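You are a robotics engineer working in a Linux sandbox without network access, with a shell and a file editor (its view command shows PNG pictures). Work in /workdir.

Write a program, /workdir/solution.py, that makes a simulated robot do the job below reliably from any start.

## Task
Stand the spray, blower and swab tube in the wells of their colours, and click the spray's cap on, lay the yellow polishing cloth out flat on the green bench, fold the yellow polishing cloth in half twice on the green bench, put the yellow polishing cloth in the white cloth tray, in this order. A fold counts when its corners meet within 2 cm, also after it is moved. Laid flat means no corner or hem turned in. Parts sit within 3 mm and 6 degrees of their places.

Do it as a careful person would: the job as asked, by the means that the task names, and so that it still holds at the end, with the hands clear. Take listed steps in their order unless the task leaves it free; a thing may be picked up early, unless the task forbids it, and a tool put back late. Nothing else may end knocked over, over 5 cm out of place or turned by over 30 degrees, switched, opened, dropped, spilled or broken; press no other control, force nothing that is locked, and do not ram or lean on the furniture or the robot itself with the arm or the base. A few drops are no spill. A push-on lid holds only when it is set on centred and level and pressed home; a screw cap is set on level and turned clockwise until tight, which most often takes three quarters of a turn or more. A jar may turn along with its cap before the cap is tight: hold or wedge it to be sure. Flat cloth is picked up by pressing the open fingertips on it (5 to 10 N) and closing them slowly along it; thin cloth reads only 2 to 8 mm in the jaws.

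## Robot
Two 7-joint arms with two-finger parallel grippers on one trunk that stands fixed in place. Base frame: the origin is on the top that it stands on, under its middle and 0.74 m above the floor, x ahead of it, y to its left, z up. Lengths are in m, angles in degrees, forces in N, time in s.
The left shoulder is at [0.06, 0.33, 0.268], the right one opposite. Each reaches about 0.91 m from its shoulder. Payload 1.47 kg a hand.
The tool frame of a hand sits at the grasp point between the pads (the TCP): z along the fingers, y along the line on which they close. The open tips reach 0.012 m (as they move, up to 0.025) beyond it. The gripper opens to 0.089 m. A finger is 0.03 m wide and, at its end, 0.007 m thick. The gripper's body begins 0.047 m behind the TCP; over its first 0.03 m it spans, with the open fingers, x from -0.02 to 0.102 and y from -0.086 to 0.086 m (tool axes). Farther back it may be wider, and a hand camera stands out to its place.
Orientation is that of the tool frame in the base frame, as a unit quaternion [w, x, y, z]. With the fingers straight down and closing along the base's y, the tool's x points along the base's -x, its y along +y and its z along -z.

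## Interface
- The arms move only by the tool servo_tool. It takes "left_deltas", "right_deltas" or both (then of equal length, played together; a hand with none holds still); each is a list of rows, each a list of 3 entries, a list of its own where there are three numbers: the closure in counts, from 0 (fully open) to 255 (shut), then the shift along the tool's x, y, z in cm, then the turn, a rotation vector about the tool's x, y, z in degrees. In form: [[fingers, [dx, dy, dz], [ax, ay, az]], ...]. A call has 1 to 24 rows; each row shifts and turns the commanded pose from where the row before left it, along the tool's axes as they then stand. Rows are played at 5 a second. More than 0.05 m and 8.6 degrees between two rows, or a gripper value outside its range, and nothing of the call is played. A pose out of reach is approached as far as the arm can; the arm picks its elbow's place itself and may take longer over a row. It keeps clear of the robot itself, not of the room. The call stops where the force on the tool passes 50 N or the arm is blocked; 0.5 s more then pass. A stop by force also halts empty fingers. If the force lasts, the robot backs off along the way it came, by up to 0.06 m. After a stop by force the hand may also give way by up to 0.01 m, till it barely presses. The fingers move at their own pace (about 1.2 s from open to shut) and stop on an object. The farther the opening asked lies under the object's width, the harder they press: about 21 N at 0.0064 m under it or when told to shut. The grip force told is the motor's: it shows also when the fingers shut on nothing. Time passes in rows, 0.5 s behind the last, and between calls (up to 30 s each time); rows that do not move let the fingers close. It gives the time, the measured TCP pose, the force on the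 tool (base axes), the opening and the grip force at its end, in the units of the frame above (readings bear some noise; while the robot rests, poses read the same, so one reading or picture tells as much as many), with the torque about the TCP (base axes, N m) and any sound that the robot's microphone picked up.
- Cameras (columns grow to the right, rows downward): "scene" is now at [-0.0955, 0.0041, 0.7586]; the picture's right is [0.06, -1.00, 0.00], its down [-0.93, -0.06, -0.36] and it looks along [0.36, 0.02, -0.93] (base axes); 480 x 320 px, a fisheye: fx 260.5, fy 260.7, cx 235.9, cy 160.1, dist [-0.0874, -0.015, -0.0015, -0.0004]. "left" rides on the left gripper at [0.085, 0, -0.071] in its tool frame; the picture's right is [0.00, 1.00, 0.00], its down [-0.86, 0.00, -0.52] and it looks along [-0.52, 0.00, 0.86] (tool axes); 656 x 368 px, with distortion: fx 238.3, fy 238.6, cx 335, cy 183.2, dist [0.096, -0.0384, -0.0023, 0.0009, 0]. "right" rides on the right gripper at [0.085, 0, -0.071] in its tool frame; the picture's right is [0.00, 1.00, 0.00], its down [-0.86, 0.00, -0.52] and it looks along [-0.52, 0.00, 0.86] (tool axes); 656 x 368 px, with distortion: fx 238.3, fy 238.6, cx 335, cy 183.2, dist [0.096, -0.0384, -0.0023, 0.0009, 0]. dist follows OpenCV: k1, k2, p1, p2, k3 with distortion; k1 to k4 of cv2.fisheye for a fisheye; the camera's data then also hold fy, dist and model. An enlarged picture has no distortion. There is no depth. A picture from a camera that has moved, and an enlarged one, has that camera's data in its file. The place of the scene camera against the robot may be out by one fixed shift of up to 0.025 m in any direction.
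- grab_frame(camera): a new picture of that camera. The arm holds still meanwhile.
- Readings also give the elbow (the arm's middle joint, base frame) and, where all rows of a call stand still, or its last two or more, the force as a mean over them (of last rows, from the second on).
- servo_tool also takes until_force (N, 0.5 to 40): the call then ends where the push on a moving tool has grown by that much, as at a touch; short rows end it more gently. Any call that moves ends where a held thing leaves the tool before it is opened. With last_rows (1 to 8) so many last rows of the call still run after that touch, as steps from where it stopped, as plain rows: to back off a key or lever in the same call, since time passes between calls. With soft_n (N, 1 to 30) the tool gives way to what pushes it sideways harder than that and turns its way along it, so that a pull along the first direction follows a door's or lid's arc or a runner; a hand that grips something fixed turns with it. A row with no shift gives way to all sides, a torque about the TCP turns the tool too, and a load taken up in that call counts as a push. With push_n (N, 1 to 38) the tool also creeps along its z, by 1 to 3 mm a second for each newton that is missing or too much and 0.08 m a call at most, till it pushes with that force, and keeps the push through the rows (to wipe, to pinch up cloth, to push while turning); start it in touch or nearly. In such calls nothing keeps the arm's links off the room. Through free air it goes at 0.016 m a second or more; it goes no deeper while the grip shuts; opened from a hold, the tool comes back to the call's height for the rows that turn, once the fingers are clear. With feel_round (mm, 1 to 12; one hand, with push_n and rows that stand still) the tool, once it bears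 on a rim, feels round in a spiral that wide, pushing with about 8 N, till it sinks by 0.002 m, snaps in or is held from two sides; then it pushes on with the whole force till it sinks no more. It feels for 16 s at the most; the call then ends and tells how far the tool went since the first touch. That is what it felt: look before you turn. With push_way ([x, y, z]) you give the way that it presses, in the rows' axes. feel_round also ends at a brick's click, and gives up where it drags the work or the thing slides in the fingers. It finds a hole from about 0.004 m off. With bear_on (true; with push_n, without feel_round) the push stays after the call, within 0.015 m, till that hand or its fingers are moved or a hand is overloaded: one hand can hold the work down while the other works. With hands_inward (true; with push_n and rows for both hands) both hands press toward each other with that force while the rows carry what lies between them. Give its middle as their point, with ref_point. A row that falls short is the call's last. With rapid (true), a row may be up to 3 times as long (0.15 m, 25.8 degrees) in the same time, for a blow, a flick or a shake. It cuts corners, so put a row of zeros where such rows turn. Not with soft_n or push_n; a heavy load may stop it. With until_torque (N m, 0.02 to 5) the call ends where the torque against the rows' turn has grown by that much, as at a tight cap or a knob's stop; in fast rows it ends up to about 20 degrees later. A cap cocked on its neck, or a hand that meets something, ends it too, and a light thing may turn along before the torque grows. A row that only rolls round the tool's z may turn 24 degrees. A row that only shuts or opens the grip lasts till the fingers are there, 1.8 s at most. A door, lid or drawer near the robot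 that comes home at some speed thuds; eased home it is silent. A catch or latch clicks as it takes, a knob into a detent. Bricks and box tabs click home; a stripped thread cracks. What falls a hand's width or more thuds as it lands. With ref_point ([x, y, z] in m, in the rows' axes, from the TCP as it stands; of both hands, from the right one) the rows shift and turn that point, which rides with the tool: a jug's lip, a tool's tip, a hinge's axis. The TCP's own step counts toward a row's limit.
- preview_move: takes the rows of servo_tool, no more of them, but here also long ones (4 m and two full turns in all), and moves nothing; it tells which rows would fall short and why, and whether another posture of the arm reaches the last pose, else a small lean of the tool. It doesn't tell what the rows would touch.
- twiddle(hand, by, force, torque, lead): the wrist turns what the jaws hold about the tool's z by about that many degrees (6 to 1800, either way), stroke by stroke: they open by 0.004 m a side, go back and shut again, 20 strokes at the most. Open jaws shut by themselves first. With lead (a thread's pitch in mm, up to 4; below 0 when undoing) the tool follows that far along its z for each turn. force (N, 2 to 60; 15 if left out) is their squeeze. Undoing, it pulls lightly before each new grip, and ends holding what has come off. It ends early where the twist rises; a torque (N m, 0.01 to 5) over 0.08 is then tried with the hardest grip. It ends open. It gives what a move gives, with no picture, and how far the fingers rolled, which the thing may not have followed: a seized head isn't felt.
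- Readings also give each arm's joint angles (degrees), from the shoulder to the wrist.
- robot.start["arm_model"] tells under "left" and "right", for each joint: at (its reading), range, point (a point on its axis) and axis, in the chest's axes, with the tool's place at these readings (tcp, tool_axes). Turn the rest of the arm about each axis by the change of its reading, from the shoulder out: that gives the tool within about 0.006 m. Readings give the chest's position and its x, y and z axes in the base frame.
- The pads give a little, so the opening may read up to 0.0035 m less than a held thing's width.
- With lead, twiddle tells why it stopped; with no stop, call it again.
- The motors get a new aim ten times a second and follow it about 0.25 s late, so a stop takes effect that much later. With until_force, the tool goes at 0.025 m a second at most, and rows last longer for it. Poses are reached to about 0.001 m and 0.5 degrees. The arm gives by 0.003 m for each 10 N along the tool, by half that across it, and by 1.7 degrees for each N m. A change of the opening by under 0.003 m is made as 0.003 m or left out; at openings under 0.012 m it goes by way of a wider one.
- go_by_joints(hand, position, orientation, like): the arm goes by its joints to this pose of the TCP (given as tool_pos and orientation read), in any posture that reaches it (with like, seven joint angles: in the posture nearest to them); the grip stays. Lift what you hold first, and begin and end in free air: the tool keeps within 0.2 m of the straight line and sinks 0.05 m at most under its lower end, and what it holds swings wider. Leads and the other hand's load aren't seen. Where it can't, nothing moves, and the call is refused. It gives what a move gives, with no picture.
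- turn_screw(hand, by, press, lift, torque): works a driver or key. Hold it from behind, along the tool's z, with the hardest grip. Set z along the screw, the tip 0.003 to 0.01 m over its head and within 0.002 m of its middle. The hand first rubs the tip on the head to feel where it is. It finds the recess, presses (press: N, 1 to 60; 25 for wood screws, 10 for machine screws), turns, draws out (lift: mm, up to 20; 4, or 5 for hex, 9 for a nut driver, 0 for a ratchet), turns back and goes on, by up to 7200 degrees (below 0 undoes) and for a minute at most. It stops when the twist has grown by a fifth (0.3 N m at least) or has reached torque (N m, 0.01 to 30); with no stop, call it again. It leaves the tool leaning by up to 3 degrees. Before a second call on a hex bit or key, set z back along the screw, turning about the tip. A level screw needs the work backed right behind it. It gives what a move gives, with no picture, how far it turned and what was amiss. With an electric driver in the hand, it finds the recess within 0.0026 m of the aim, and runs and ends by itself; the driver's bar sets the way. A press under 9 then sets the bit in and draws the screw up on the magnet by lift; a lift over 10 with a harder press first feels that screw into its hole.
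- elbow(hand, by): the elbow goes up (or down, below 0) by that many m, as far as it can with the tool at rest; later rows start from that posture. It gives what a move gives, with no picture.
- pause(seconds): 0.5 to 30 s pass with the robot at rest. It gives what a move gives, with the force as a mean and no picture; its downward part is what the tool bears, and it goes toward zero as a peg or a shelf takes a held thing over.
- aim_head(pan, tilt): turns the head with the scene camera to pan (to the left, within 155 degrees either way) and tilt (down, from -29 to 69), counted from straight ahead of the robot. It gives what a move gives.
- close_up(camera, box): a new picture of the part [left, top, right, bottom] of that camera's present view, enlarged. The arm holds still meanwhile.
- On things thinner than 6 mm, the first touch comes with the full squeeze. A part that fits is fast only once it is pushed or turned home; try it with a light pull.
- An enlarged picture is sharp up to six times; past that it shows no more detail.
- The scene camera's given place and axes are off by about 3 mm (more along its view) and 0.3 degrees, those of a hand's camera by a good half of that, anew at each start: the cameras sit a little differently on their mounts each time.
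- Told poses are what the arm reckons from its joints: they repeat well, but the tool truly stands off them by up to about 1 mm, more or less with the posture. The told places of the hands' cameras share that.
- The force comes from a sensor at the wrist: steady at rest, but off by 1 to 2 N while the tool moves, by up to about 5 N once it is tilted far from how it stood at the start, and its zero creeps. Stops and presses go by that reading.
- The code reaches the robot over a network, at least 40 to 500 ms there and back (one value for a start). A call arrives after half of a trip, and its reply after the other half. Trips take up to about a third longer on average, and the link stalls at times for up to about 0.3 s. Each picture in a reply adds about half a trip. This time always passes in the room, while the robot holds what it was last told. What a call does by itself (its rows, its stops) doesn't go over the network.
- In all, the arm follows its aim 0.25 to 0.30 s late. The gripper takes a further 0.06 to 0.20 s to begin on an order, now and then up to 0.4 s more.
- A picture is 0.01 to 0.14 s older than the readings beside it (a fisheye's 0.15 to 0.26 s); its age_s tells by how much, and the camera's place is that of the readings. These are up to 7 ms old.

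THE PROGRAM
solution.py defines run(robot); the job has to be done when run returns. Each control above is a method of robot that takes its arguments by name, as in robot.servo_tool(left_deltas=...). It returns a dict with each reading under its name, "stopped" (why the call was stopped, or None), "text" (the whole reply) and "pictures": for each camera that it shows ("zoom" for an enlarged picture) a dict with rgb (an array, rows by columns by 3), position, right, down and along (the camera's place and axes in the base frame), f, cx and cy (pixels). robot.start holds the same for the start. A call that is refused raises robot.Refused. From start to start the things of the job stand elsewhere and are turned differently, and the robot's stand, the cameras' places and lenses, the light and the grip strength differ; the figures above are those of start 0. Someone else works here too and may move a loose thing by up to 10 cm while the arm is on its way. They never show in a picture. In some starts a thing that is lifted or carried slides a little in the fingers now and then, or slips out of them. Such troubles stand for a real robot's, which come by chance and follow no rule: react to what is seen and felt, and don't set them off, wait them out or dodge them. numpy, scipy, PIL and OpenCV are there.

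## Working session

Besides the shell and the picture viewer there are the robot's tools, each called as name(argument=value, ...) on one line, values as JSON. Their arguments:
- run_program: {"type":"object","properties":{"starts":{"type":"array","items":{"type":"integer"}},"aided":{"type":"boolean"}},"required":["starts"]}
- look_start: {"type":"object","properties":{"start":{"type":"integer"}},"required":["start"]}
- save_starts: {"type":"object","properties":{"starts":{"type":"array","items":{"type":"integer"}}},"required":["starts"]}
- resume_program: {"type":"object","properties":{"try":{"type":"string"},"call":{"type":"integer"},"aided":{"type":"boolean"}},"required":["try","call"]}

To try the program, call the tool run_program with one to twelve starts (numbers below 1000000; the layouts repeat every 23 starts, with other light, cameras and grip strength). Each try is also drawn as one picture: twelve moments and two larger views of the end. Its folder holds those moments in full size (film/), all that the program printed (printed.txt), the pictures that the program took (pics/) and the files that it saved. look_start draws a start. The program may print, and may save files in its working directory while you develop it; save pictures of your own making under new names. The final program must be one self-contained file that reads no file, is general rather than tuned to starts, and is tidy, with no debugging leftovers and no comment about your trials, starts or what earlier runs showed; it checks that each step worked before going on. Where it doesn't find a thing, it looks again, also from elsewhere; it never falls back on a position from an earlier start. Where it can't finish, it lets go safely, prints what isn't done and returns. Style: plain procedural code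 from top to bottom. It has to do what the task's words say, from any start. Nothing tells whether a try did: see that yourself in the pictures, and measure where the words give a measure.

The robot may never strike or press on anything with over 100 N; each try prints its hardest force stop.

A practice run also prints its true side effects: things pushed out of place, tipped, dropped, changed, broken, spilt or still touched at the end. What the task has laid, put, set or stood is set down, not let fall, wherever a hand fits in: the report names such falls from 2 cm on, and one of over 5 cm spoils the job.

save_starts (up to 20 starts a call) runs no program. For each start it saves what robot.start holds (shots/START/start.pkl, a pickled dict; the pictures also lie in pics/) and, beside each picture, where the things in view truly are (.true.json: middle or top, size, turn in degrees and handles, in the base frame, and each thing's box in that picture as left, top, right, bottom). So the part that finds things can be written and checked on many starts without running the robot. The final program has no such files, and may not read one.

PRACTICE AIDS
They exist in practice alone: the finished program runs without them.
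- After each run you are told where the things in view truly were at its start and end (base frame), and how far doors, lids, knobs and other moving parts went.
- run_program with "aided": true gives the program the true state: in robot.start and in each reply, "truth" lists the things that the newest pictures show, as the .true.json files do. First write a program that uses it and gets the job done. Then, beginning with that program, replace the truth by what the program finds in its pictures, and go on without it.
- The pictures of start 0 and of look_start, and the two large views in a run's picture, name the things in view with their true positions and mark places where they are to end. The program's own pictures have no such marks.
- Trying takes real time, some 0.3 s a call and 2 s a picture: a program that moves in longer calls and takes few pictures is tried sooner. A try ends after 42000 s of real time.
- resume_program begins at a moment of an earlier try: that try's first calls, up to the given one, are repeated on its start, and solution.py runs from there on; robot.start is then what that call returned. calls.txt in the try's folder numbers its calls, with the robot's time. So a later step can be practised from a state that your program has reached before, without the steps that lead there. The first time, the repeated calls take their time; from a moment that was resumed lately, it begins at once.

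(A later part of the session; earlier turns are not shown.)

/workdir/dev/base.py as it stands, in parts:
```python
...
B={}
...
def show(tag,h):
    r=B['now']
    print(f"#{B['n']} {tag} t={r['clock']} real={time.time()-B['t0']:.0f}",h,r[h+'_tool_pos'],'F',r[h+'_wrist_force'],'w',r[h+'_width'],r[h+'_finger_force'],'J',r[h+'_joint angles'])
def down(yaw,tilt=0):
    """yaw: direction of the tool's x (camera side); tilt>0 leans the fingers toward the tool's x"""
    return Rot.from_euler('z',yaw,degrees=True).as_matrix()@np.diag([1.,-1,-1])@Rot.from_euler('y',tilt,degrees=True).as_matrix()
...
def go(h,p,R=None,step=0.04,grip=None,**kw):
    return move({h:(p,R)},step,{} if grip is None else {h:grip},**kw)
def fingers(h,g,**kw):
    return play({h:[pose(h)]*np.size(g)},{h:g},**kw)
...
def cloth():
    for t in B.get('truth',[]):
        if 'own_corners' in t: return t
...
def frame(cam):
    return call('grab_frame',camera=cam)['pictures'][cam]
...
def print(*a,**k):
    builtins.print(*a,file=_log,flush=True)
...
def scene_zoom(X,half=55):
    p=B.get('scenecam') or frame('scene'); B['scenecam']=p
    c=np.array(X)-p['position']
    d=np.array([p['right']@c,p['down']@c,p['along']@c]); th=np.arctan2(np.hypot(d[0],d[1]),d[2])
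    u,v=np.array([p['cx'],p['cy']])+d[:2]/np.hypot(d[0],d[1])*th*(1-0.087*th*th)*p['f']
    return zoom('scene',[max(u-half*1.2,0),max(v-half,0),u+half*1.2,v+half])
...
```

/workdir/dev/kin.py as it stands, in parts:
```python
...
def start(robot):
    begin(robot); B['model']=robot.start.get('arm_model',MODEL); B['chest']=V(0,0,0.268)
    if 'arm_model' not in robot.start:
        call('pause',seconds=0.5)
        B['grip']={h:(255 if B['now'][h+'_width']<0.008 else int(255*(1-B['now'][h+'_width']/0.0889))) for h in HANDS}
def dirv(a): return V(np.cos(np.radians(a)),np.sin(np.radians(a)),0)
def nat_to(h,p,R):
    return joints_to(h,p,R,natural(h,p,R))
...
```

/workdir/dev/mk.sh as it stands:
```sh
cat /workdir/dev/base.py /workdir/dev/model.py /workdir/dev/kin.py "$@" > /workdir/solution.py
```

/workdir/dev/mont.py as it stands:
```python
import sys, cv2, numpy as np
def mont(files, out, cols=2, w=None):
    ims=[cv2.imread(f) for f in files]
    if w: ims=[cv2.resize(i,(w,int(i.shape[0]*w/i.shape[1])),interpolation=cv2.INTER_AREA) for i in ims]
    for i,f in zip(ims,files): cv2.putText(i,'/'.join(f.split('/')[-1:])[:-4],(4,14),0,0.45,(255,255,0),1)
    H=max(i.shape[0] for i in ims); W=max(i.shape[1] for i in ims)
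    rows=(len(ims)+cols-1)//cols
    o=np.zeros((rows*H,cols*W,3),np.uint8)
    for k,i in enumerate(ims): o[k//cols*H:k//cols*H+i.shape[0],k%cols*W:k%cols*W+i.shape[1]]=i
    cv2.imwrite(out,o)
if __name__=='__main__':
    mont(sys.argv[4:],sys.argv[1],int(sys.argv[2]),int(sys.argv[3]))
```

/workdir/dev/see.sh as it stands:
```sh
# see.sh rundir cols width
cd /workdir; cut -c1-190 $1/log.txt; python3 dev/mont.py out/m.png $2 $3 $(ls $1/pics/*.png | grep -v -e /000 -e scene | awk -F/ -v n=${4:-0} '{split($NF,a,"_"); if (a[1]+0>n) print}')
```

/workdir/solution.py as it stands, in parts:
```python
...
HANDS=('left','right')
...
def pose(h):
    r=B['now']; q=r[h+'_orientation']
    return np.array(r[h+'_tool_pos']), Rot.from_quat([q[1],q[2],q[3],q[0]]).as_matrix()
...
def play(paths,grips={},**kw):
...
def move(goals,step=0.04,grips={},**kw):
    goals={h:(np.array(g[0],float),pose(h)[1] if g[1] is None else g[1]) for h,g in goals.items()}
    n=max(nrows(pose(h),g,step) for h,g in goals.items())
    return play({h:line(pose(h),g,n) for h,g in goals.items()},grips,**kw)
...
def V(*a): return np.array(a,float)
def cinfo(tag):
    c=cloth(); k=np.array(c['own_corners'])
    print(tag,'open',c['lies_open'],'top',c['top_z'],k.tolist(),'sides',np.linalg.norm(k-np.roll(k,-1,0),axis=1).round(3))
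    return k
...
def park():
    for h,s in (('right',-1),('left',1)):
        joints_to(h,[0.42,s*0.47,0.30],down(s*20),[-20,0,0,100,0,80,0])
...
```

```bash
cd /workdir; ls runs | tail -2; sh dev/see.sh runs/$(ls runs | tail -1) 4 400 33
```

```text
007_start4
008_start10
start open 0.62 top 0.034 [[0.272, 0.149, 0.003], [0.383, 0.35, 0.005], [0.521, 0.254, 0.004], [0.559, -0.007, 0.001]] sides [0.23  0.168 0.264 0.327]
#6 pressed t=52.9 real=7 left [0.39, 0.3349, 0.0262] F [-0.1, -0.4, 5.4] w 0.0264 0.6 J [-37.9, 0.1, 37.0, 157.9, -0.2, 21.9, 69.4]
#6 pressed t=52.9 real=7 right [0.2866, 0.1569, 0.0268] F [-0.3, -0.7, 4.2] w 0.0264 0.2 J [64.8, 29.5, 0.3, 112.9, -0.2, 37.4, 169.2]
#7 pinched t=58.5 real=24 left [0.3895, 0.335, 0.0262] F [0.0, -0.6, 5.4] w 0.0012 1.2 J [-37.8, 0.0, 36.9, 157.9, 0.6, 22.0, 68.7]
#7 pinched t=58.5 real=24 right [0.2875, 0.1569, 0.026] F [0.1, -0.2, 3.9] w 0.0 21.8 J [64.8, 29.5, 0.2, 113.1, -0.2, 37.0, 169.1]
STOP servo_tool stopped in row 2 (left hand): the held thing left the tool; the commanded pose is now the measured one
#15 stretch t=66.8 real=36 left [0.5189, 0.2998, 0.4105] F [0.1, -0.4, -0.1] w 0.0004 0.0 J [-42.2, -2.0, 44.8, 88.4, 1.3, 92.9, 92.7]
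#15 stretch t=66.8 real=36 right [0.519, -0.0787, 0.4104] F [-0.3, 0.0, 0.2] w 0.0 22.2 J [38.1, 12.9, -11.6, 71.0, 2.6, 96.3, 117.1]
up open 0.64 top 0.036 [[0.269, 0.15, 0.006], [0.379, 0.353, 0.003], [0.521, 0.254, 0.004], [0.559, -0.007, 0.001]] sides [0.231 0.173 0.264 0.33 ]
#18 b t=72.7 real=41 left [0.2896, 0.2963, 0.0503] F [-0.2, 0.0, -0.1] w 0.0004 0.1 J [-20.8, -30.9, 40.2, 174.4, 34.8, 35.4, 75.5]
#18 b t=72.7 real=41 right [0.2892, -0.0777, 0.0503] F [-0.2, 0.0, -0.1] w 0.0 22.2 J [46.4, -3.2, 1.3, 155.3, 0.0, 28.0, 137.3]
b open 0.64 top 0.036 [[0.269, 0.15, 0.006], [0.379, 0.353, 0.003], [0.521, 0.254, 0.004], [0.559, -0.007, 0.001]] sides [0.231 0.173 0.264 0.33 ]
#21 b t=75.2 real=44 left [0.2522, 0.297, 0.0356] F [0.1, -0.2, 0.0] w 0.0004 0.1 J [37.1, -39.3, -47.0, 181.0, -47.9, 38.8, 128.2]
#21 b t=75.2 real=44 right [0.2454, -0.0768, 0.0324] F [-0.1, 0.0, -0.2] w 0.0 22.3 J [49.2, -3.9, 4.8, 160.9, 0.6, 23.0, 143.6]
#27 b t=78.5 real=49 left [0.2598, 0.2963, 0.0995] F [-0.1, -0.2, 0.0] w 0.0336 0.0 J [38.8, -57.6, -38.4, 176.1, -37.0, 60.8, 126.0]
#27 b t=78.5 real=49 right [0.2603, -0.0767, 0.0996] F [-0.4, -0.4, -0.4] w 0.0329 0.0 J [52.4, -15.7, -0.9, 156.8, -0.1, 38.9, 141.3]
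end open 0.64 top 0.036 [[0.269, 0.15, 0.006], [0.379, 0.353, 0.003], [0.521, 0.254, 0.004], [0.559, -0.007, 0.001]] sides [0.231 0.173 0.264 0.33 ]
```

```bash
cd /workdir/runs/008_start10; head -12 calls.txt; ls pics | grep png | head -30 | tr '\n' ' '; cd pics; python3 /workdir/dev/mont.py /workdir/out/m.png 2 0 $(ls *left.png *right.png | sort | awk -F_ '$1>33' | head -4)
```

```text
1 3.8 s go_by_joints
2 7.3 s go_by_joints
3 8.7 s aim_head
4 8.8 s grab_frame
5 9.0 s close_up
6 11.1 s go_by_joints
7 14.2 s go_by_joints
8 16.3 s servo_tool
9 18.0 s servo_tool
10 26.3 s servo_tool
11 26.4 s grab_frame
12 26.6 s grab_frame
034_zoom.png 035_scene.png 036_zoom.png 044_left.png 045_right.png 047_left.png 048_right.png 053_zoom.png 057_zoom.png 059_left.png 061_left.png 062_right.png 065_left.png 066_right.png 070_zoom.png 
```

View /workdir/out/m.png

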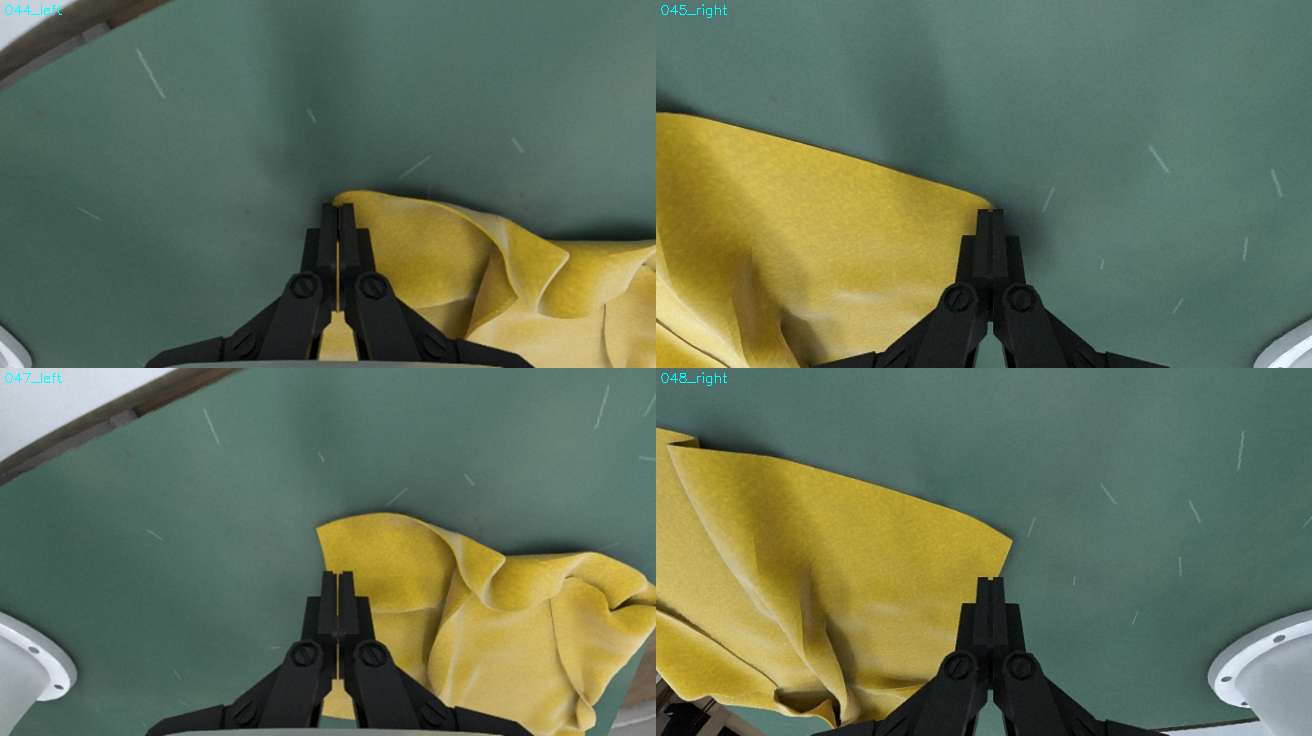

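```bash
cd /workdir; cat > dev/e5.py <<'E'
def counts(w): return int(round(255*(1-w/0.0888)))
def run(robot):
    start(robot); h='right'
    go('left',[0.45,0.4,0.2]); go(h,[0.3,0.1,0.12],down(-20))
    scene_zoom([0.35,0.15,0],70)
    # opening, inset along closing axis, inset across, force, mode, yaw
    for w,d,a,f,mode,yaw in [(0.033,0.020,0.015,8,'push',61),(0.033,0.020,0.015,8,'pos',61),(0.033,0.010,0.015,8,'pos',61),(0.044,0.010,0.015,8,'pos',61),(0.024,0.016,0.015,8,'pos',61),(0.044,0.026,0.015,8,'pos',61),(0.033,0.0,0.025,8,'pos',16),(0.033,0.025,0.0,8,'pos',106)]:
        c=np.array(cloth()['own_corners'][0]); g=counts(w)
        p=c+dirv(yaw)*a+dirv(yaw-90)*d; R=down(yaw)
        print('VARIANT',w,d,a,f,mode,yaw,'corner',c)
        go(h,[p[0],p[1],0.05],R,grip=g)
        go(h,[p[0],p[1],0.027 if mode=='push' else 0.0265-f*0.0004],R,step=0.008); show('down',h)
        r=fingers(h,255,**({'push_n':f} if mode=='push' else {})); show('shut',h)
        go(h,[p[0],p[1],0.05],R,step=0.01); show('up',h); frame(h); print('  corner',cloth()['own_corners'][0])
        if B['now'][h+'_width']>0.0008:
            q=p-dirv(16)*0.005
            go(h,[q[0],q[1],0.029],R,step=0.01)
            fingers(h,g); go(h,[q[0],q[1],0.07],R); frame(h); show('let go',h)
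E
sh dev/mk.sh dev/e5.py
```

```text
(no output)
```

resume_program(try="runs/007_start10", call=28, aided=true)

```text
start 10: the program ran to its end; ended at 135 s after 68 calls; force stops 0; side effects: none; picture: runs/009_start10/film.png
truly, at the start (base frame, m): cleaner spray middle [0.314, -0.363, 0.055], turned -36.0 degrees; dust blower middle [0.551, -0.38, 0.063], turned -41.0 degrees; swab tube middle [0.482, -0.378, 0.045], turned -113.0 degrees; spray cap middle [0.38, -0.385, 0.015], turned -95.0 degrees; yellow polishing cloth middle [0.341, 0.171, 0.017], its own corners [[0.399, 0.141, 0.001], [0.453, 0.197, 0.004], [0.281, 0.252, 0.001], [0.294, 0.036, 0.002]], 26% lying open; green bench top [0.21, 0.0, 0.0], turned 90.0 degrees; white cloth tray top [0.43, -0.22, 0.004], turned 90.0 degrees; white cloth tray middle [0.43, -0.22, 0.013], turned 90.0 degrees
truly, at the end (base frame, m): cleaner spray middle [0.314, -0.363, 0.055], turned -36.0 degrees; swab tube middle [0.482, -0.378, 0.045], turned -113.0 degrees; spray cap middle [0.38, -0.385, 0.015], turned -95.0 degrees; yellow polishing cloth middle [0.428, 0.187, 0.006], its own corners [[0.204, 0.178, 0.001], [0.398, 0.386, 0.005], [0.5, 0.248, 0.005], [0.508, -0.014, 0.001]], 70% lying open; green bench top [0.21, 0.0, 0.0], turned 90.0 degrees; white cloth tray top [0.43, -0.22, 0.004], turned 90.0 degrees; white cloth tray middle [0.43, -0.22, 0.013], turned 90.0 degrees
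```

```bash
cd /workdir; sh dev/see.sh runs/$(ls runs | tail -1) 4 400 37 | sed 's/ J .*//'
```

```text
VARIANT 0.033 0.02 0.015 8 push 61 corner [0.272 0.149 0.003]
#6 down t=55.4 real=8 right [0.2966, 0.1519, 0.0268] F [0.0, -0.3, 0.6] w 0.0336 0.2
#7 shut t=56.8 real=13 right [0.2968, 0.1546, 0.0265] F [-1.0, -1.0, 8.7] w 0.0024 27.3
#8 up t=58.0 real=17 right [0.2963, 0.1491, 0.0443] F [-0.1, 0.0, -0.3] w 0.0024 26.7
  corner [0.288, 0.137, 0.019]
#13 let go t=61.6 real=28 right [0.2918, 0.1512, 0.0689] F [-0.3, 0.0, -0.1] w 0.0331 0.1
VARIANT 0.033 0.02 0.015 8 pos 61 corner [0.265 0.15  0.001]
#15 down t=64.0 real=31 right [0.2903, 0.154, 0.0262] F [-0.4, -0.6, 4.7] w 0.0336 0.1
#16 shut t=69.6 real=46 right [0.2904, 0.1548, 0.0265] F [-1.0, -0.3, 4.7] w 0.0032 3.4
#17 up t=70.8 real=50 right [0.2891, 0.1517, 0.0472] F [-0.3, -0.1, 0.0] w 0.0029 2.7
  corner [0.285, 0.147, 0.009]
#22 let go t=74.4 real=60 right [0.2851, 0.1522, 0.0695] F [-0.1, -0.1, -0.4] w 0.0331 0.0
VARIANT 0.033 0.01 0.015 8 pos 61 corner [0.266 0.147 0.001]
#24 down t=76.9 real=63 right [0.283, 0.1566, 0.0259] F [-0.2, -1.9, 7.1] w 0.0331 0.5
#25 shut t=78.5 real=68 right [0.284, 0.1571, 0.0263] F [1.4, -0.1, 5.6] w 0.0029 26.9
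#26 up t=79.8 real=73 right [0.2799, 0.1538, 0.0457] F [0.0, -0.2, 0.0] w 0.0029 26.9
  corner [0.274, 0.144, 0.02]
#31 let go t=83.3 real=84 right [0.2768, 0.154, 0.0707] F [-0.2, -0.3, -0.1] w 0.0329 0.0
VARIANT 0.044 0.01 0.015 8 pos 61 corner [0.25  0.158 0.001]
#33 down t=85.7 real=87 right [0.2659, 0.1663, 0.0251] F [0.0, -0.3, 3.0] w 0.0439 0.2
#34 shut t=87.4 real=92 right [0.2663, 0.1672, 0.026] F [0.3, -0.8, 5.1] w 0.0024 27.4
#35 up t=88.6 real=97 right [0.266, 0.165, 0.0465] F [0.0, -0.3, -0.2] w 0.0024 26.6
  corner [0.257, 0.151, 0.022]
#40 let go t=92.9 real=108 right [0.2611, 0.1653, 0.0706] F [-0.2, -0.1, 0.1] w 0.0444 0.2
VARIANT 0.024 0.016 0.015 8 pos 61 corner [0.238 0.162 0.001]
#42 down t=95.8 real=111 right [0.2598, 0.1685, 0.0266] F [-0.6, -1.3, 5.7] w 0.0244 0.1
#43 shut t=98.1 real=117 right [0.2603, 0.1687, 0.0261] F [-0.2, -0.8, 5.0] w 0.0 21.9
#44 up t=99.3 real=120 right [0.2584, 0.1663, 0.0467] F [-0.2, 0.0, 0.0] w 0.0 22.0
  corner [0.233, 0.165, 0.001]
VARIANT 0.044 0.026 0.015 8 pos 61 corner [0.233 0.165 0.001]
#47 down t=102.2 real=124 right [0.2638, 0.1656, 0.0252] F [-0.5, -1.3, 4.1] w 0.0439 0.0
#48 shut t=107.8 real=142 right [0.2647, 0.1656, 0.0265] F [0.9, -0.1, 4.9] w 0.0024 11.4
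#49 up t=109.0 real=146 right [0.2615, 0.1648, 0.0466] F [0.2, -0.1, -0.3] w 0.0024 11.1
  corner [0.252, 0.152, 0.006]
#54 let go t=113.0 real=156 right [0.2576, 0.1635, 0.0698] F [-0.2, -0.3, -0.4] w 0.0432 0.0
VARIANT 0.033 0.0 0.025 8 pos 16 corner [0.221 0.17  0.001]
#56 down t=116.4 real=160 right [0.2452, 0.1781, 0.0263] F [-0.5, -1.4, 5.7] w 0.0336 0.1
#57 shut t=122.2 real=180 right [0.2451, 0.1779, 0.0265] F [-0.1, -0.9, 5.2] w 0.0029 4.9
#58 up t=123.4 real=184 right [0.2452, 0.176, 0.047] F [-0.2, -0.1, -0.2] w 0.0029 4.5
  corner [0.222, 0.17, 0.035]
#63 let go t=127.0 real=195 right [0.2406, 0.1756, 0.0705] F [-0.1, -0.3, 0.1] w 0.0329 0.1
VARIANT 0.033 0.025 0.0 8 pos 106 corner [0.211 0.177 0.012]
#65 down t=131.5 real=200 right [0.2355, 0.1849, 0.0264] F [-0.5, -1.0, 6.3] w 0.0329 0.1
#66 shut t=133.8 real=207 right [0.235, 0.1849, 0.0262] F [-0.9, -0.2, 4.9] w 0.0 22.2
#67 up t=135.0 real=210 right [0.2346, 0.183, 0.0466] F [0.0, -0.1, -0.2] w 0.0 22.1
  corner [0.204, 0.178, 0.001]
```

View /workdir/out/m.png

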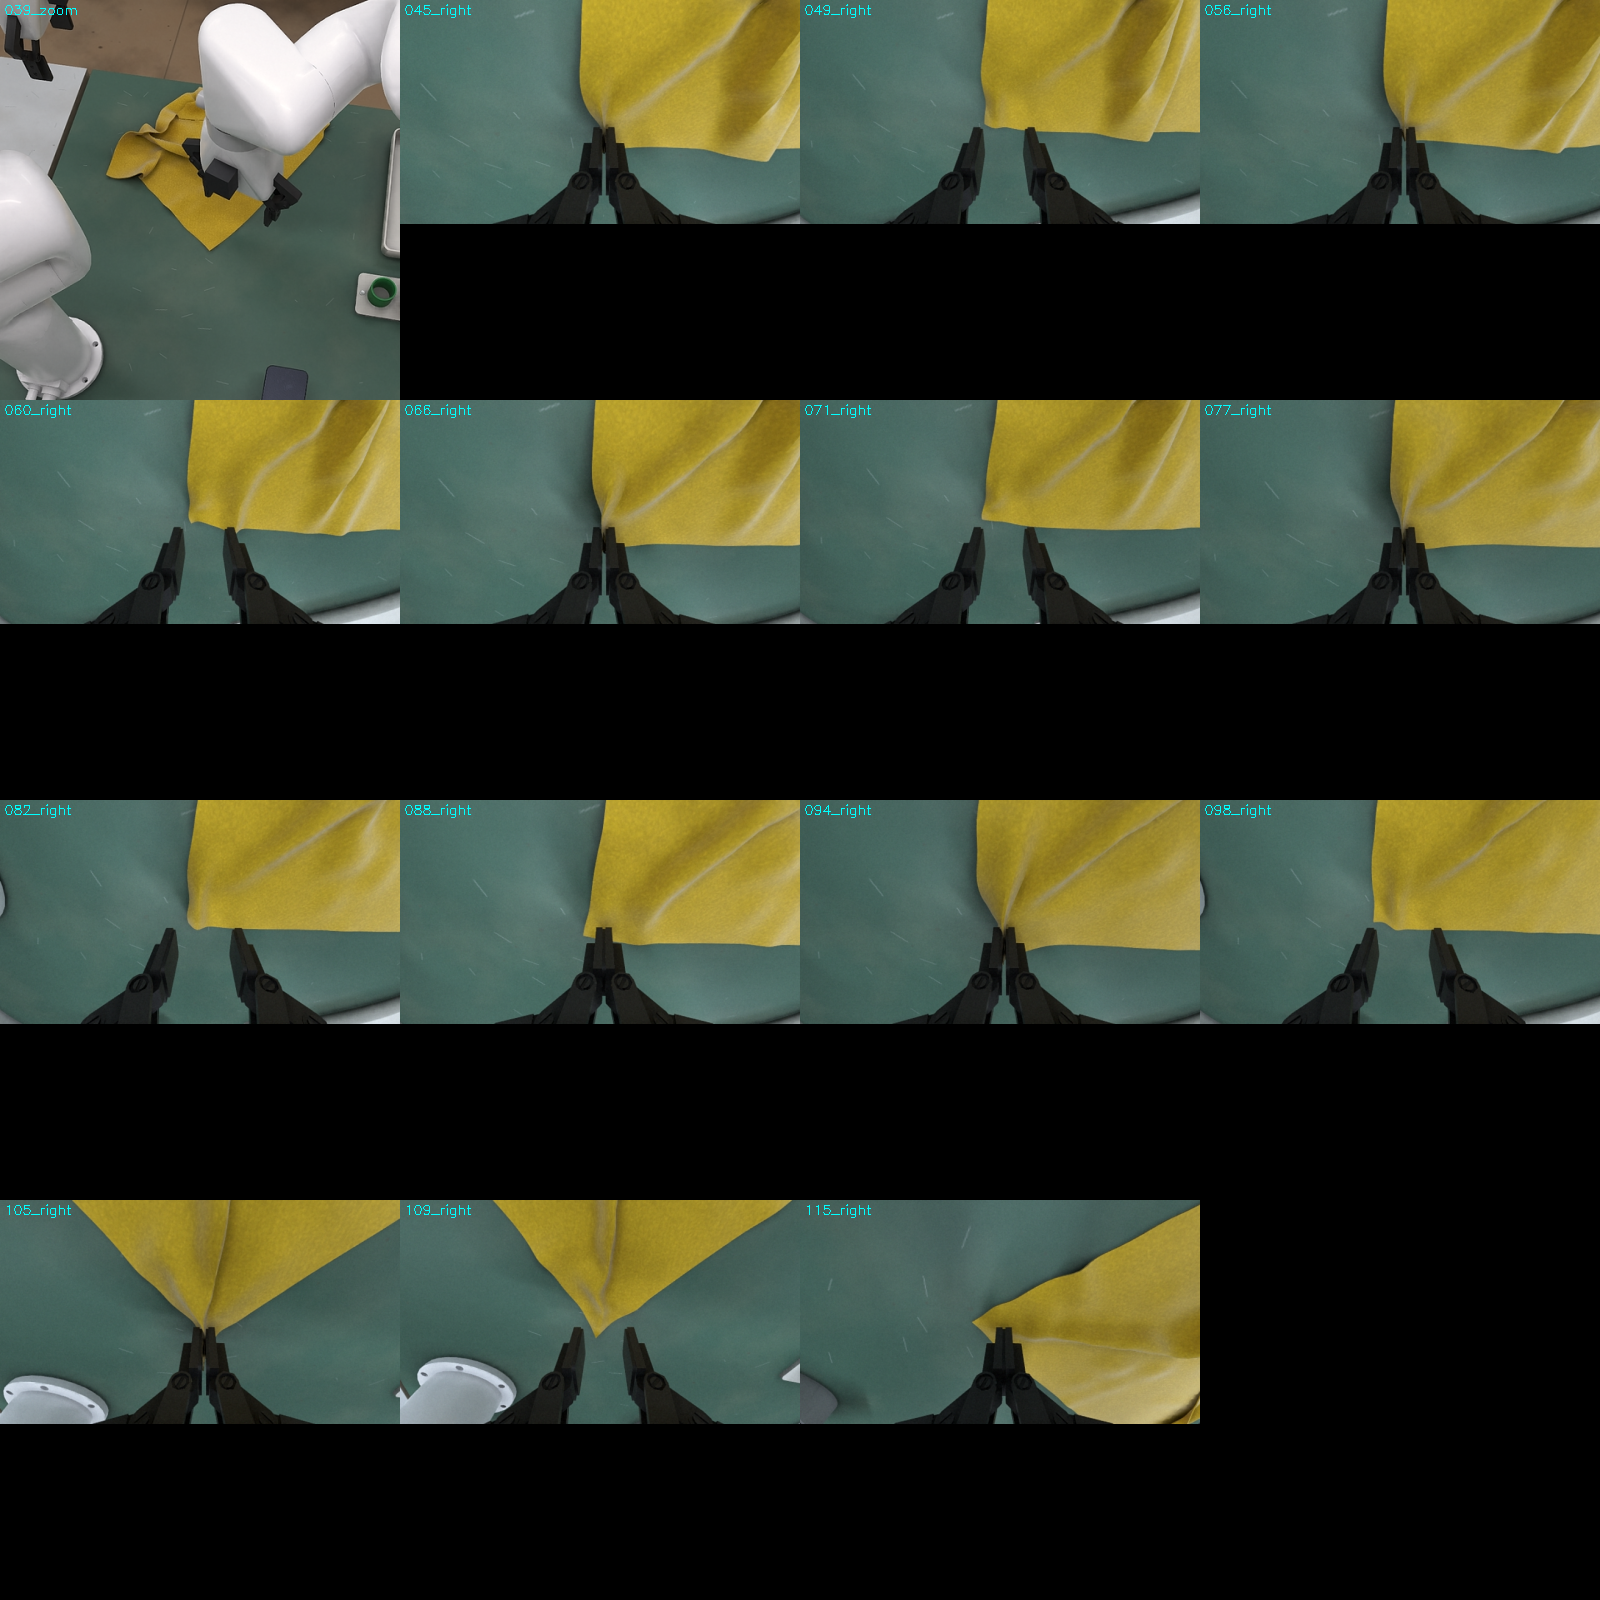

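```bash
cd /workdir
cat >> dev/kin.py <<'E'
def counts(w): return int(round(255*(1-w/0.0888)))
def pinch(spots,w=0.040,f=8):
    move({h:(V(*s[0][:2],0.045),s[1]) for h,s in spots.items()},grips={h:counts(w) for h in spots})
    move({h:(V(*s[0][:2],0.026),s[1]) for h,s in spots.items()},step=0.008)
    for h in spots:
        fingers(h,255,push_n=f); show('pinched',h)
def lean(R,axis,deg):
    return Rot.from_rotvec(np.radians(deg)*np.array(axis,float)).as_matrix()@R
E
cat > dev/e4.py <<'E'
def run(robot):
    start(robot)
    scene_zoom([0.35,0.15,0],70); k=cinfo('start')
    pr=k[0]+dirv(61)*0.015+dirv(-29)*0.012; pl=k[1]+dirv(-110)*0.015+dirv(-20)*0.012
    move({'left':(V(*pl[:2],0.12),down(70)),'right':(V(*pr[:2],0.12),down(-104))})
    pinch({'left':(pl,down(70)),'right':(pr,down(-104))})
    m=V(0.52,0.08,0.41)
    move({h:(pose(h)[0]+[0,0,0.05],None) for h in HANDS})
    def both(x,z,half,step=0.04,tilt=0,**kw): return move({'left':(V(x,m[1]+half,z),lean(down(90),[0,1,0],tilt)),'right':(V(x,m[1]-half,z),lean(down(-90),[0,1,0],tilt))},step,**kw)
    both(0.48,0.41,0.12)
    both(0.54,0.41,0.145)
    both(0.54,0.41,0.19,0.005,until_force=2)
    show('stretch','left'); show('stretch','right')
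    scene_zoom(m-[0,0,0.2],70); cinfo('up')
    half=(pose('left')[0][1]-pose('right')[0][1])/2-0.003
    both(0.57,0.385,half); 
    both(0.29,0.06,half,0.025,10); show('b','left'); show('b','right'); cinfo('b')
    both(0.245,0.032,half,0.02,15); frame('left');show('b','left'); show('b','right')
    play({h:[pose(h)] for h in HANDS},{h:140 for h in HANDS}); frame('left'); frame('right')
    both(0.26,0.09,half,0.04,15); frame('left'); frame('right'); show('b','left'); show('b','right')
    park()
    scene_zoom([0.38,0.12,0],70); cinfo('end')
E
sh dev/mk.sh dev/e4.py
```

```text
(no output)
```

resume_program(try="runs/007_start10", call=28, aided=true)

```text
start 10: the program ran to its end; ended at 77 s after 25 calls; force stops 0; side effects: none; picture: runs/010_start10/film.png
truly, at the start (base frame, m): cleaner spray middle [0.314, -0.363, 0.055], turned -36.0 degrees; dust blower middle [0.551, -0.38, 0.063], turned -41.0 degrees; swab tube middle [0.482, -0.378, 0.045], turned -113.0 degrees; spray cap middle [0.38, -0.385, 0.015], turned -95.0 degrees; yellow polishing cloth middle [0.341, 0.171, 0.017], its own corners [[0.399, 0.141, 0.001], [0.453, 0.197, 0.004], [0.281, 0.252, 0.001], [0.294, 0.036, 0.002]], 26% lying open; green bench top [0.21, 0.0, 0.0], turned 90.0 degrees; white cloth tray top [0.43, -0.22, 0.004], turned 90.0 degrees; white cloth tray middle [0.43, -0.22, 0.013], turned 90.0 degrees
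truly, at the end (base frame, m): cleaner spray middle [0.314, -0.363, 0.055], turned -36.0 degrees; dust blower middle [0.551, -0.38, 0.063], turned -41.0 degrees; swab tube middle [0.482, -0.378, 0.045], turned -113.0 degrees; spray cap middle [0.38, -0.385, 0.015], turned -95.0 degrees; yellow polishing cloth middle [0.387, 0.074, 0.003], its own corners [[0.226, -0.067, 0.004], [0.218, 0.207, 0.01], [0.575, 0.202, 0.005], [0.531, -0.073, 0.001]], 89% lying open; green bench top [0.21, 0.0, 0.0], turned 90.0 degrees; white cloth tray top [0.43, -0.22, 0.004], turned 90.0 degrees; red test lead middle [0.258, 0.61, 0.003]; white cloth tray middle [0.43, -0.22, 0.013], turned 90.0 degrees; red plug middle [0.131, 0.584, 0.006], turned 90.0 degrees; yellow test lead middle [0.258, 0.726, 0.003]; red plug middle [0.131, 0.636, 0.006], turned 90.0 degrees
```

```bash
cd /workdir; sh dev/see.sh runs/$(ls runs | tail -1) 4 400 37; tail -2 runs/$(ls runs | tail -1)/calls.txt
```

```text
start open 0.62 top 0.034 [[0.272, 0.149, 0.003], [0.383, 0.35, 0.005], [0.521, 0.254, 0.004], [0.559, -0.007, 0.001]] sides [0.23  0.168 0.264 0.327]
#6 pinched t=53.2 real=12 left [0.3903, 0.3307, 0.0264] F [-1.7, -0.6, 9.1] w 0.0024 27.2 J [-37.8, 0.1, 37.6, 157.9, 0.3, 21.9, 69.4]
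#7 pinched t=55.0 real=20 right [0.2907, 0.158, 0.0266] F [-0.6, -2.0, 8.7] w 0.0016 26.8 J [81.2, 31.3, -17.5, 111.8, 14.8, 38.9, 158.9]
STOP servo_tool stopped in row 2 (left hand): the force on the tool changed by as much as was asked; the commanded pose now lies on the row's line, as far along as the tool got
#11 stretch t=61.1 real=45 left [0.5384, 0.2108, 0.4101] F [0.2, -6.5, -0.4] w 0.0024 26.7 J [-32.8, 7.6, 51.0, 81.1, -4.4, 93.4, 106.4]
#11 stretch t=61.1 real=45 right [0.5355, -0.0506, 0.4097] F [-0.1, 6.1, -0.4] w 0.0016 27.5 J [53.6, 22.1, -35.4, 61.6, 14.6, 99.5, 110.8]
up open 0.12 top 0.396 [[0.535, -0.063, 0.383], [0.538, 0.216, 0.396], [0.578, 0.203, 0.044], [0.551, -0.072, 0.055]] sides [0.279 0.355 0.277 0.329]
#14 b t=66.5 real=67 left [0.2911, 0.2092, 0.0599] F [0.2, -3.3, -0.3] w 0.0024 27.0 J [-21.3, -21.5, 50.5, 161.6, 29.7, 45.7, 92.5]
#14 b t=66.5 real=67 right [0.2923, -0.0475, 0.0604] F [0.1, 3.3, 0.3] w 0.0016 26.8 J [71.1, 3.0, -23.5, 144.1, 13.2, 40.4, 127.5]
b open 0.75 top 0.046 [[0.287, -0.06, 0.035], [0.288, 0.215, 0.046], [0.576, 0.201, 0.007], [0.531, -0.073, 0.001]] sides [0.275 0.291 0.278 0.247]
#16 b t=67.7 real=73 left [0.246, 0.208, 0.0327] F [0.2, -3.3, 0.6] w 0.0024 26.8 J [-18.8, -18.6, 52.4, 165.7, 32.4, 44.5, 93.5]
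#16 b t=67.7 real=73 right [0.2452, -0.0471, 0.0329] F [0.7, 3.6, 1.0] w 0.0016 26.7 J [72.0, 5.3, -20.1, 147.4, 21.8, 39.0, 123.6]
#22 b t=70.7 real=82 left [0.2597, 0.2075, 0.0905] F [0.2, -0.2, 0.0] w 0.0404 0.1 J [-17.6, -30.9, 46.3, 160.8, 31.4, 60.9, 91.5]
#22 b t=70.7 real=82 right [0.26, -0.0474, 0.0904] F [0.0, 0.6, 0.1] w 0.0396 0.0 J [70.2, -3.0, -21.3, 144.1, 13.4, 49.4, 129.1]
end open 0.89 top 0.019 [[0.226, -0.067, 0.004], [0.218, 0.207, 0.01], [0.575, 0.202, 0.005], [0.531, -0.073, 0.001]] sides [0.274 0.357 0.279 0.305]
52 77.3 s go_by_joints
53 77.4 s close_up
```

View /workdir/out/m.png

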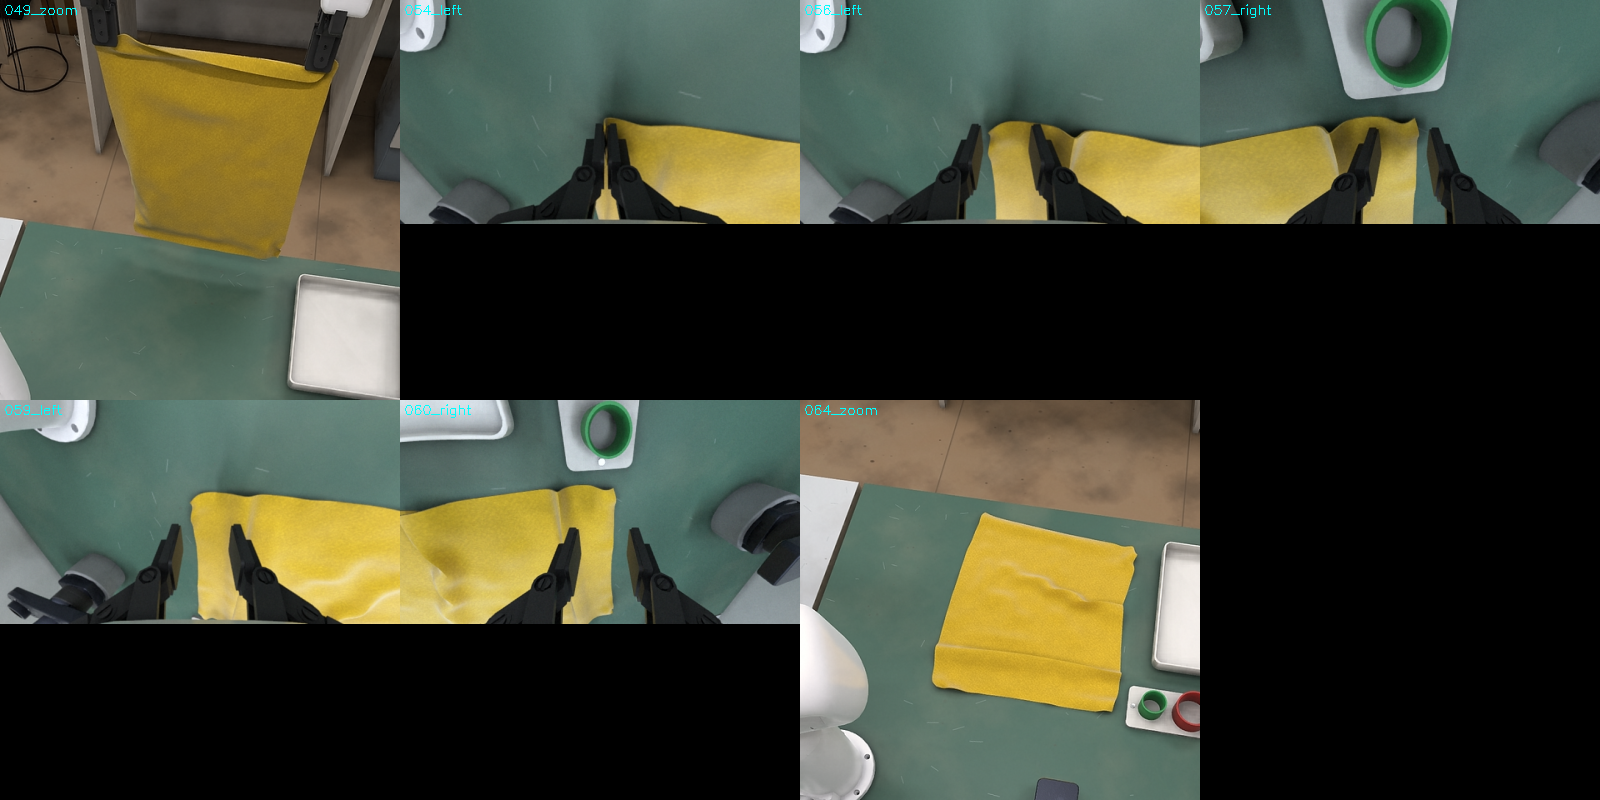

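```bash
cd /workdir
cat > dev/e6.py <<'E'
def run(robot):
    start(robot)
    scene_zoom([0.35,0.15,0],70); k=cinfo('start')
    pl=k[2]+V(-0.012,-0.015,0); pr=k[3]+V(-0.012,0.015,0)
    nat_to('left',V(*pl[:2],0.12),down(90)); nat_to('right',V(*pr[:2],0.12),down(-90))
    pinch({'left':(pl,down(90)),'right':(pr,down(-90))})
    m=V(0.52,0.07,0.41)
    def both(x,z,half,step=0.04,tilt=0,**kw): return move({'left':(V(x,m[1]+half,z),lean(down(90),[0,1,0],tilt)),'right':(V(x,m[1]-half,z),lean(down(-90),[0,1,0],tilt))},step,**kw)
    both(0.50,0.2,0.118)
    both(0.56,0.42,0.118,tilt=-10)
    both(0.56,0.42,0.15,0.003,tilt=-10,until_force=1.5)
    show('stretch','left'); show('stretch','right')
    half=(pose('left')[0][1]-pose('right')[0][1])/2-0.003
    both(0.60,0.395,half,tilt=-15); 
    scene_zoom(m-[0,0,0.2],70); cinfo('up')
    both(0.24,0.07,half,0.025,15); show('b','left'); show('b','right'); cinfo('b')
    both(0.205,0.034,half,0.02,20); frame('left');show('b','left'); show('b','right'); cinfo('b')
    play({h:[pose(h)] for h in HANDS},{h:counts(0.02) for h in HANDS}); frame('left'); frame('right'); cinfo('b')
    both(0.19,0.06,half,0.01,20); frame('left'); frame('right'); show('b','left'); show('b','right')
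    both(0.30,0.12,half,0.04,20);
    park()
    scene_zoom([0.38,0.08,0],60); cinfo('end')
E
sh dev/mk.sh dev/e6.py
```

```text
(no output)
```

resume_program(try="runs/010_start10", call=53, aided=true)

```text
start 10: the program ran to its end; ended at 120 s after 26 calls; force stops 0; side effects: none; picture: runs/011_start10/film.png
truly, at the start (base frame, m): cleaner spray middle [0.314, -0.363, 0.055], turned -36.0 degrees; dust blower middle [0.551, -0.38, 0.063], turned -41.0 degrees; swab tube middle [0.482, -0.378, 0.045], turned -113.0 degrees; spray cap middle [0.38, -0.385, 0.015], turned -95.0 degrees; yellow polishing cloth middle [0.341, 0.171, 0.017], its own corners [[0.399, 0.141, 0.001], [0.453, 0.197, 0.004], [0.281, 0.252, 0.001], [0.294, 0.036, 0.002]], 26% lying open; green bench top [0.21, 0.0, 0.0], turned 90.0 degrees; white cloth tray top [0.43, -0.22, 0.004], turned 90.0 degrees; white cloth tray middle [0.43, -0.22, 0.013], turned 90.0 degrees
truly, at the end (base frame, m): cleaner spray middle [0.314, -0.363, 0.055], turned -36.0 degrees; dust blower middle [0.551, -0.38, 0.063], turned -41.0 degrees; swab tube middle [0.482, -0.378, 0.045], turned -113.0 degrees; spray cap middle [0.38, -0.385, 0.015], turned -95.0 degrees; yellow polishing cloth middle [0.343, 0.059, 0.002], its own corners [[0.513, -0.101, 0.005], [0.535, 0.18, 0.005], [0.177, 0.214, 0.015], [0.216, -0.063, 0.003]], 94% lying open; green bench top [0.21, 0.0, 0.0], turned 90.0 degrees; white cloth tray top [0.43, -0.22, 0.004], turned 90.0 degrees; red test lead middle [0.258, 0.61, 0.003]; white cloth tray middle [0.43, -0.22, 0.013], turned 90.0 degrees; red plug middle [0.131, 0.584, 0.006], turned 90.0 degrees; yellow test lead middle [0.258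, 0.726, 0.003]; red plug middle [0.131, 0.636, 0.006], turned 90.0 degrees
```

```bash
cd /workdir; sh dev/see.sh runs/$(ls runs | tail -1) 4 400 67; tail -2 runs/$(ls runs | tail -1)/calls.txt
```

```text
start open 0.89 top 0.019 [[0.226, -0.067, 0.004], [0.218, 0.207, 0.01], [0.575, 0.202, 0.005], [0.531, -0.073, 0.001]] sides [0.274 0.357 0.279 0.305]
#7 pinched t=88.0 real=13 left [0.5648, 0.1863, 0.0262] F [-2.1, 0.0, 8.3] w 0.0024 27.0 J [14.9, 27.8, 1.0, 115.9, -0.6, 36.2, 106.7]
#8 pinched t=93.6 real=37 right [0.5204, -0.0568, 0.0265] F [-0.6, 0.8, 7.0] w 0.0053 3.3 J [30.9, 29.2, -0.2, 113.4, 0.3, 37.2, 120.3]
STOP servo_tool stopped in row 6 (left hand): the force on the tool changed by as much as was asked; the commanded pose now lies on the row's line, as far along as the tool got
#11 stretch t=99.0 real=58 left [0.5599, 0.1991, 0.4203] F [0.1, -1.2, -0.5] w 0.0024 26.9 J [14.6, 1.6, 1.3, 86.2, -2.7, 82.4, 106.1]
#11 stretch t=99.0 real=58 right [0.5601, -0.0588, 0.4193] F [0.2, 0.5, -0.2] w 0.0024 26.5 J [31.7, 14.3, -1.2, 69.9, -4.9, 87.1, 120.4]
up open 0.11 top 0.384 [[0.63, -0.093, 0.045], [0.616, 0.185, 0.028], [0.607, 0.214, 0.371], [0.614, -0.074, 0.355]] sides [0.279 0.344 0.289 0.311]
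#14 b t=104.7 real=84 left [0.2412, 0.1953, 0.0674] F [0.0, -0.2, -0.2] w 0.0024 26.9 J [23.0, -20.9, 8.6, 165.8, 14.1, 48.4, 110.1]
#14 b t=104.7 real=84 right [0.2399, -0.055, 0.0692] F [0.4, 0.5, 0.0] w 0.0024 27.0 J [40.9, -2.8, 9.9, 148.6, 17.4, 45.1, 127.4]
b open 0.86 top 0.057 [[0.541, -0.099, 0.005], [0.561, 0.181, 0.004], [0.235, 0.212, 0.042], [0.236, -0.074, 0.029]] sides [0.281 0.33  0.286 0.307]
#16 b t=105.9 real=93 left [0.2058, 0.1963, 0.0341] F [0.5, -0.2, 0.2] w 0.0024 26.5 J [25.2, -14.5, 9.0, 168.4, 18.9, 44.8, 107.8]
#16 b t=105.9 real=93 right [0.205, -0.0554, 0.0347] F [0.6, 0.7, 1.6] w 0.0029 26.4 J [42.3, 2.1, 11.6, 151.1, 23.9, 41.1, 124.0]
b open 0.9 top 0.024 [[0.513, -0.101, 0.005], [0.535, 0.18, 0.005], [0.197, 0.213, 0.01], [0.209, -0.075, 0.002]] sides [0.282 0.34  0.288 0.305]
b open 0.9 top 0.016 [[0.513, -0.101, 0.005], [0.535, 0.18, 0.005], [0.204, 0.214, 0.012], [0.217, -0.075, 0.003]] sides [0.282 0.333 0.289 0.297]
#22 b t=109.5 real=105 left [0.1891, 0.1951, 0.0598] F [0.2, -0.3, -0.2] w 0.0192 0.1 J [28.6, -24.8, 7.7, 170.5, 18.1, 52.2, 111.7]
#22 b t=109.5 real=105 right [0.1897, -0.0563, 0.0606] F [0.0, 0.5, -0.2] w 0.0196 0.0 J [43.0, -4.2, 12.5, 152.4, 24.4, 46.2, 126.1]
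end open 0.94 top 0.021 [[0.513, -0.101, 0.005], [0.535, 0.18, 0.005], [0.177, 0.214, 0.015], [0.216, -0.063, 0.003]] sides [0.282 0.36  0.28  0.299]
78 119.6 s go_by_joints
79 119.7 s close_up
```

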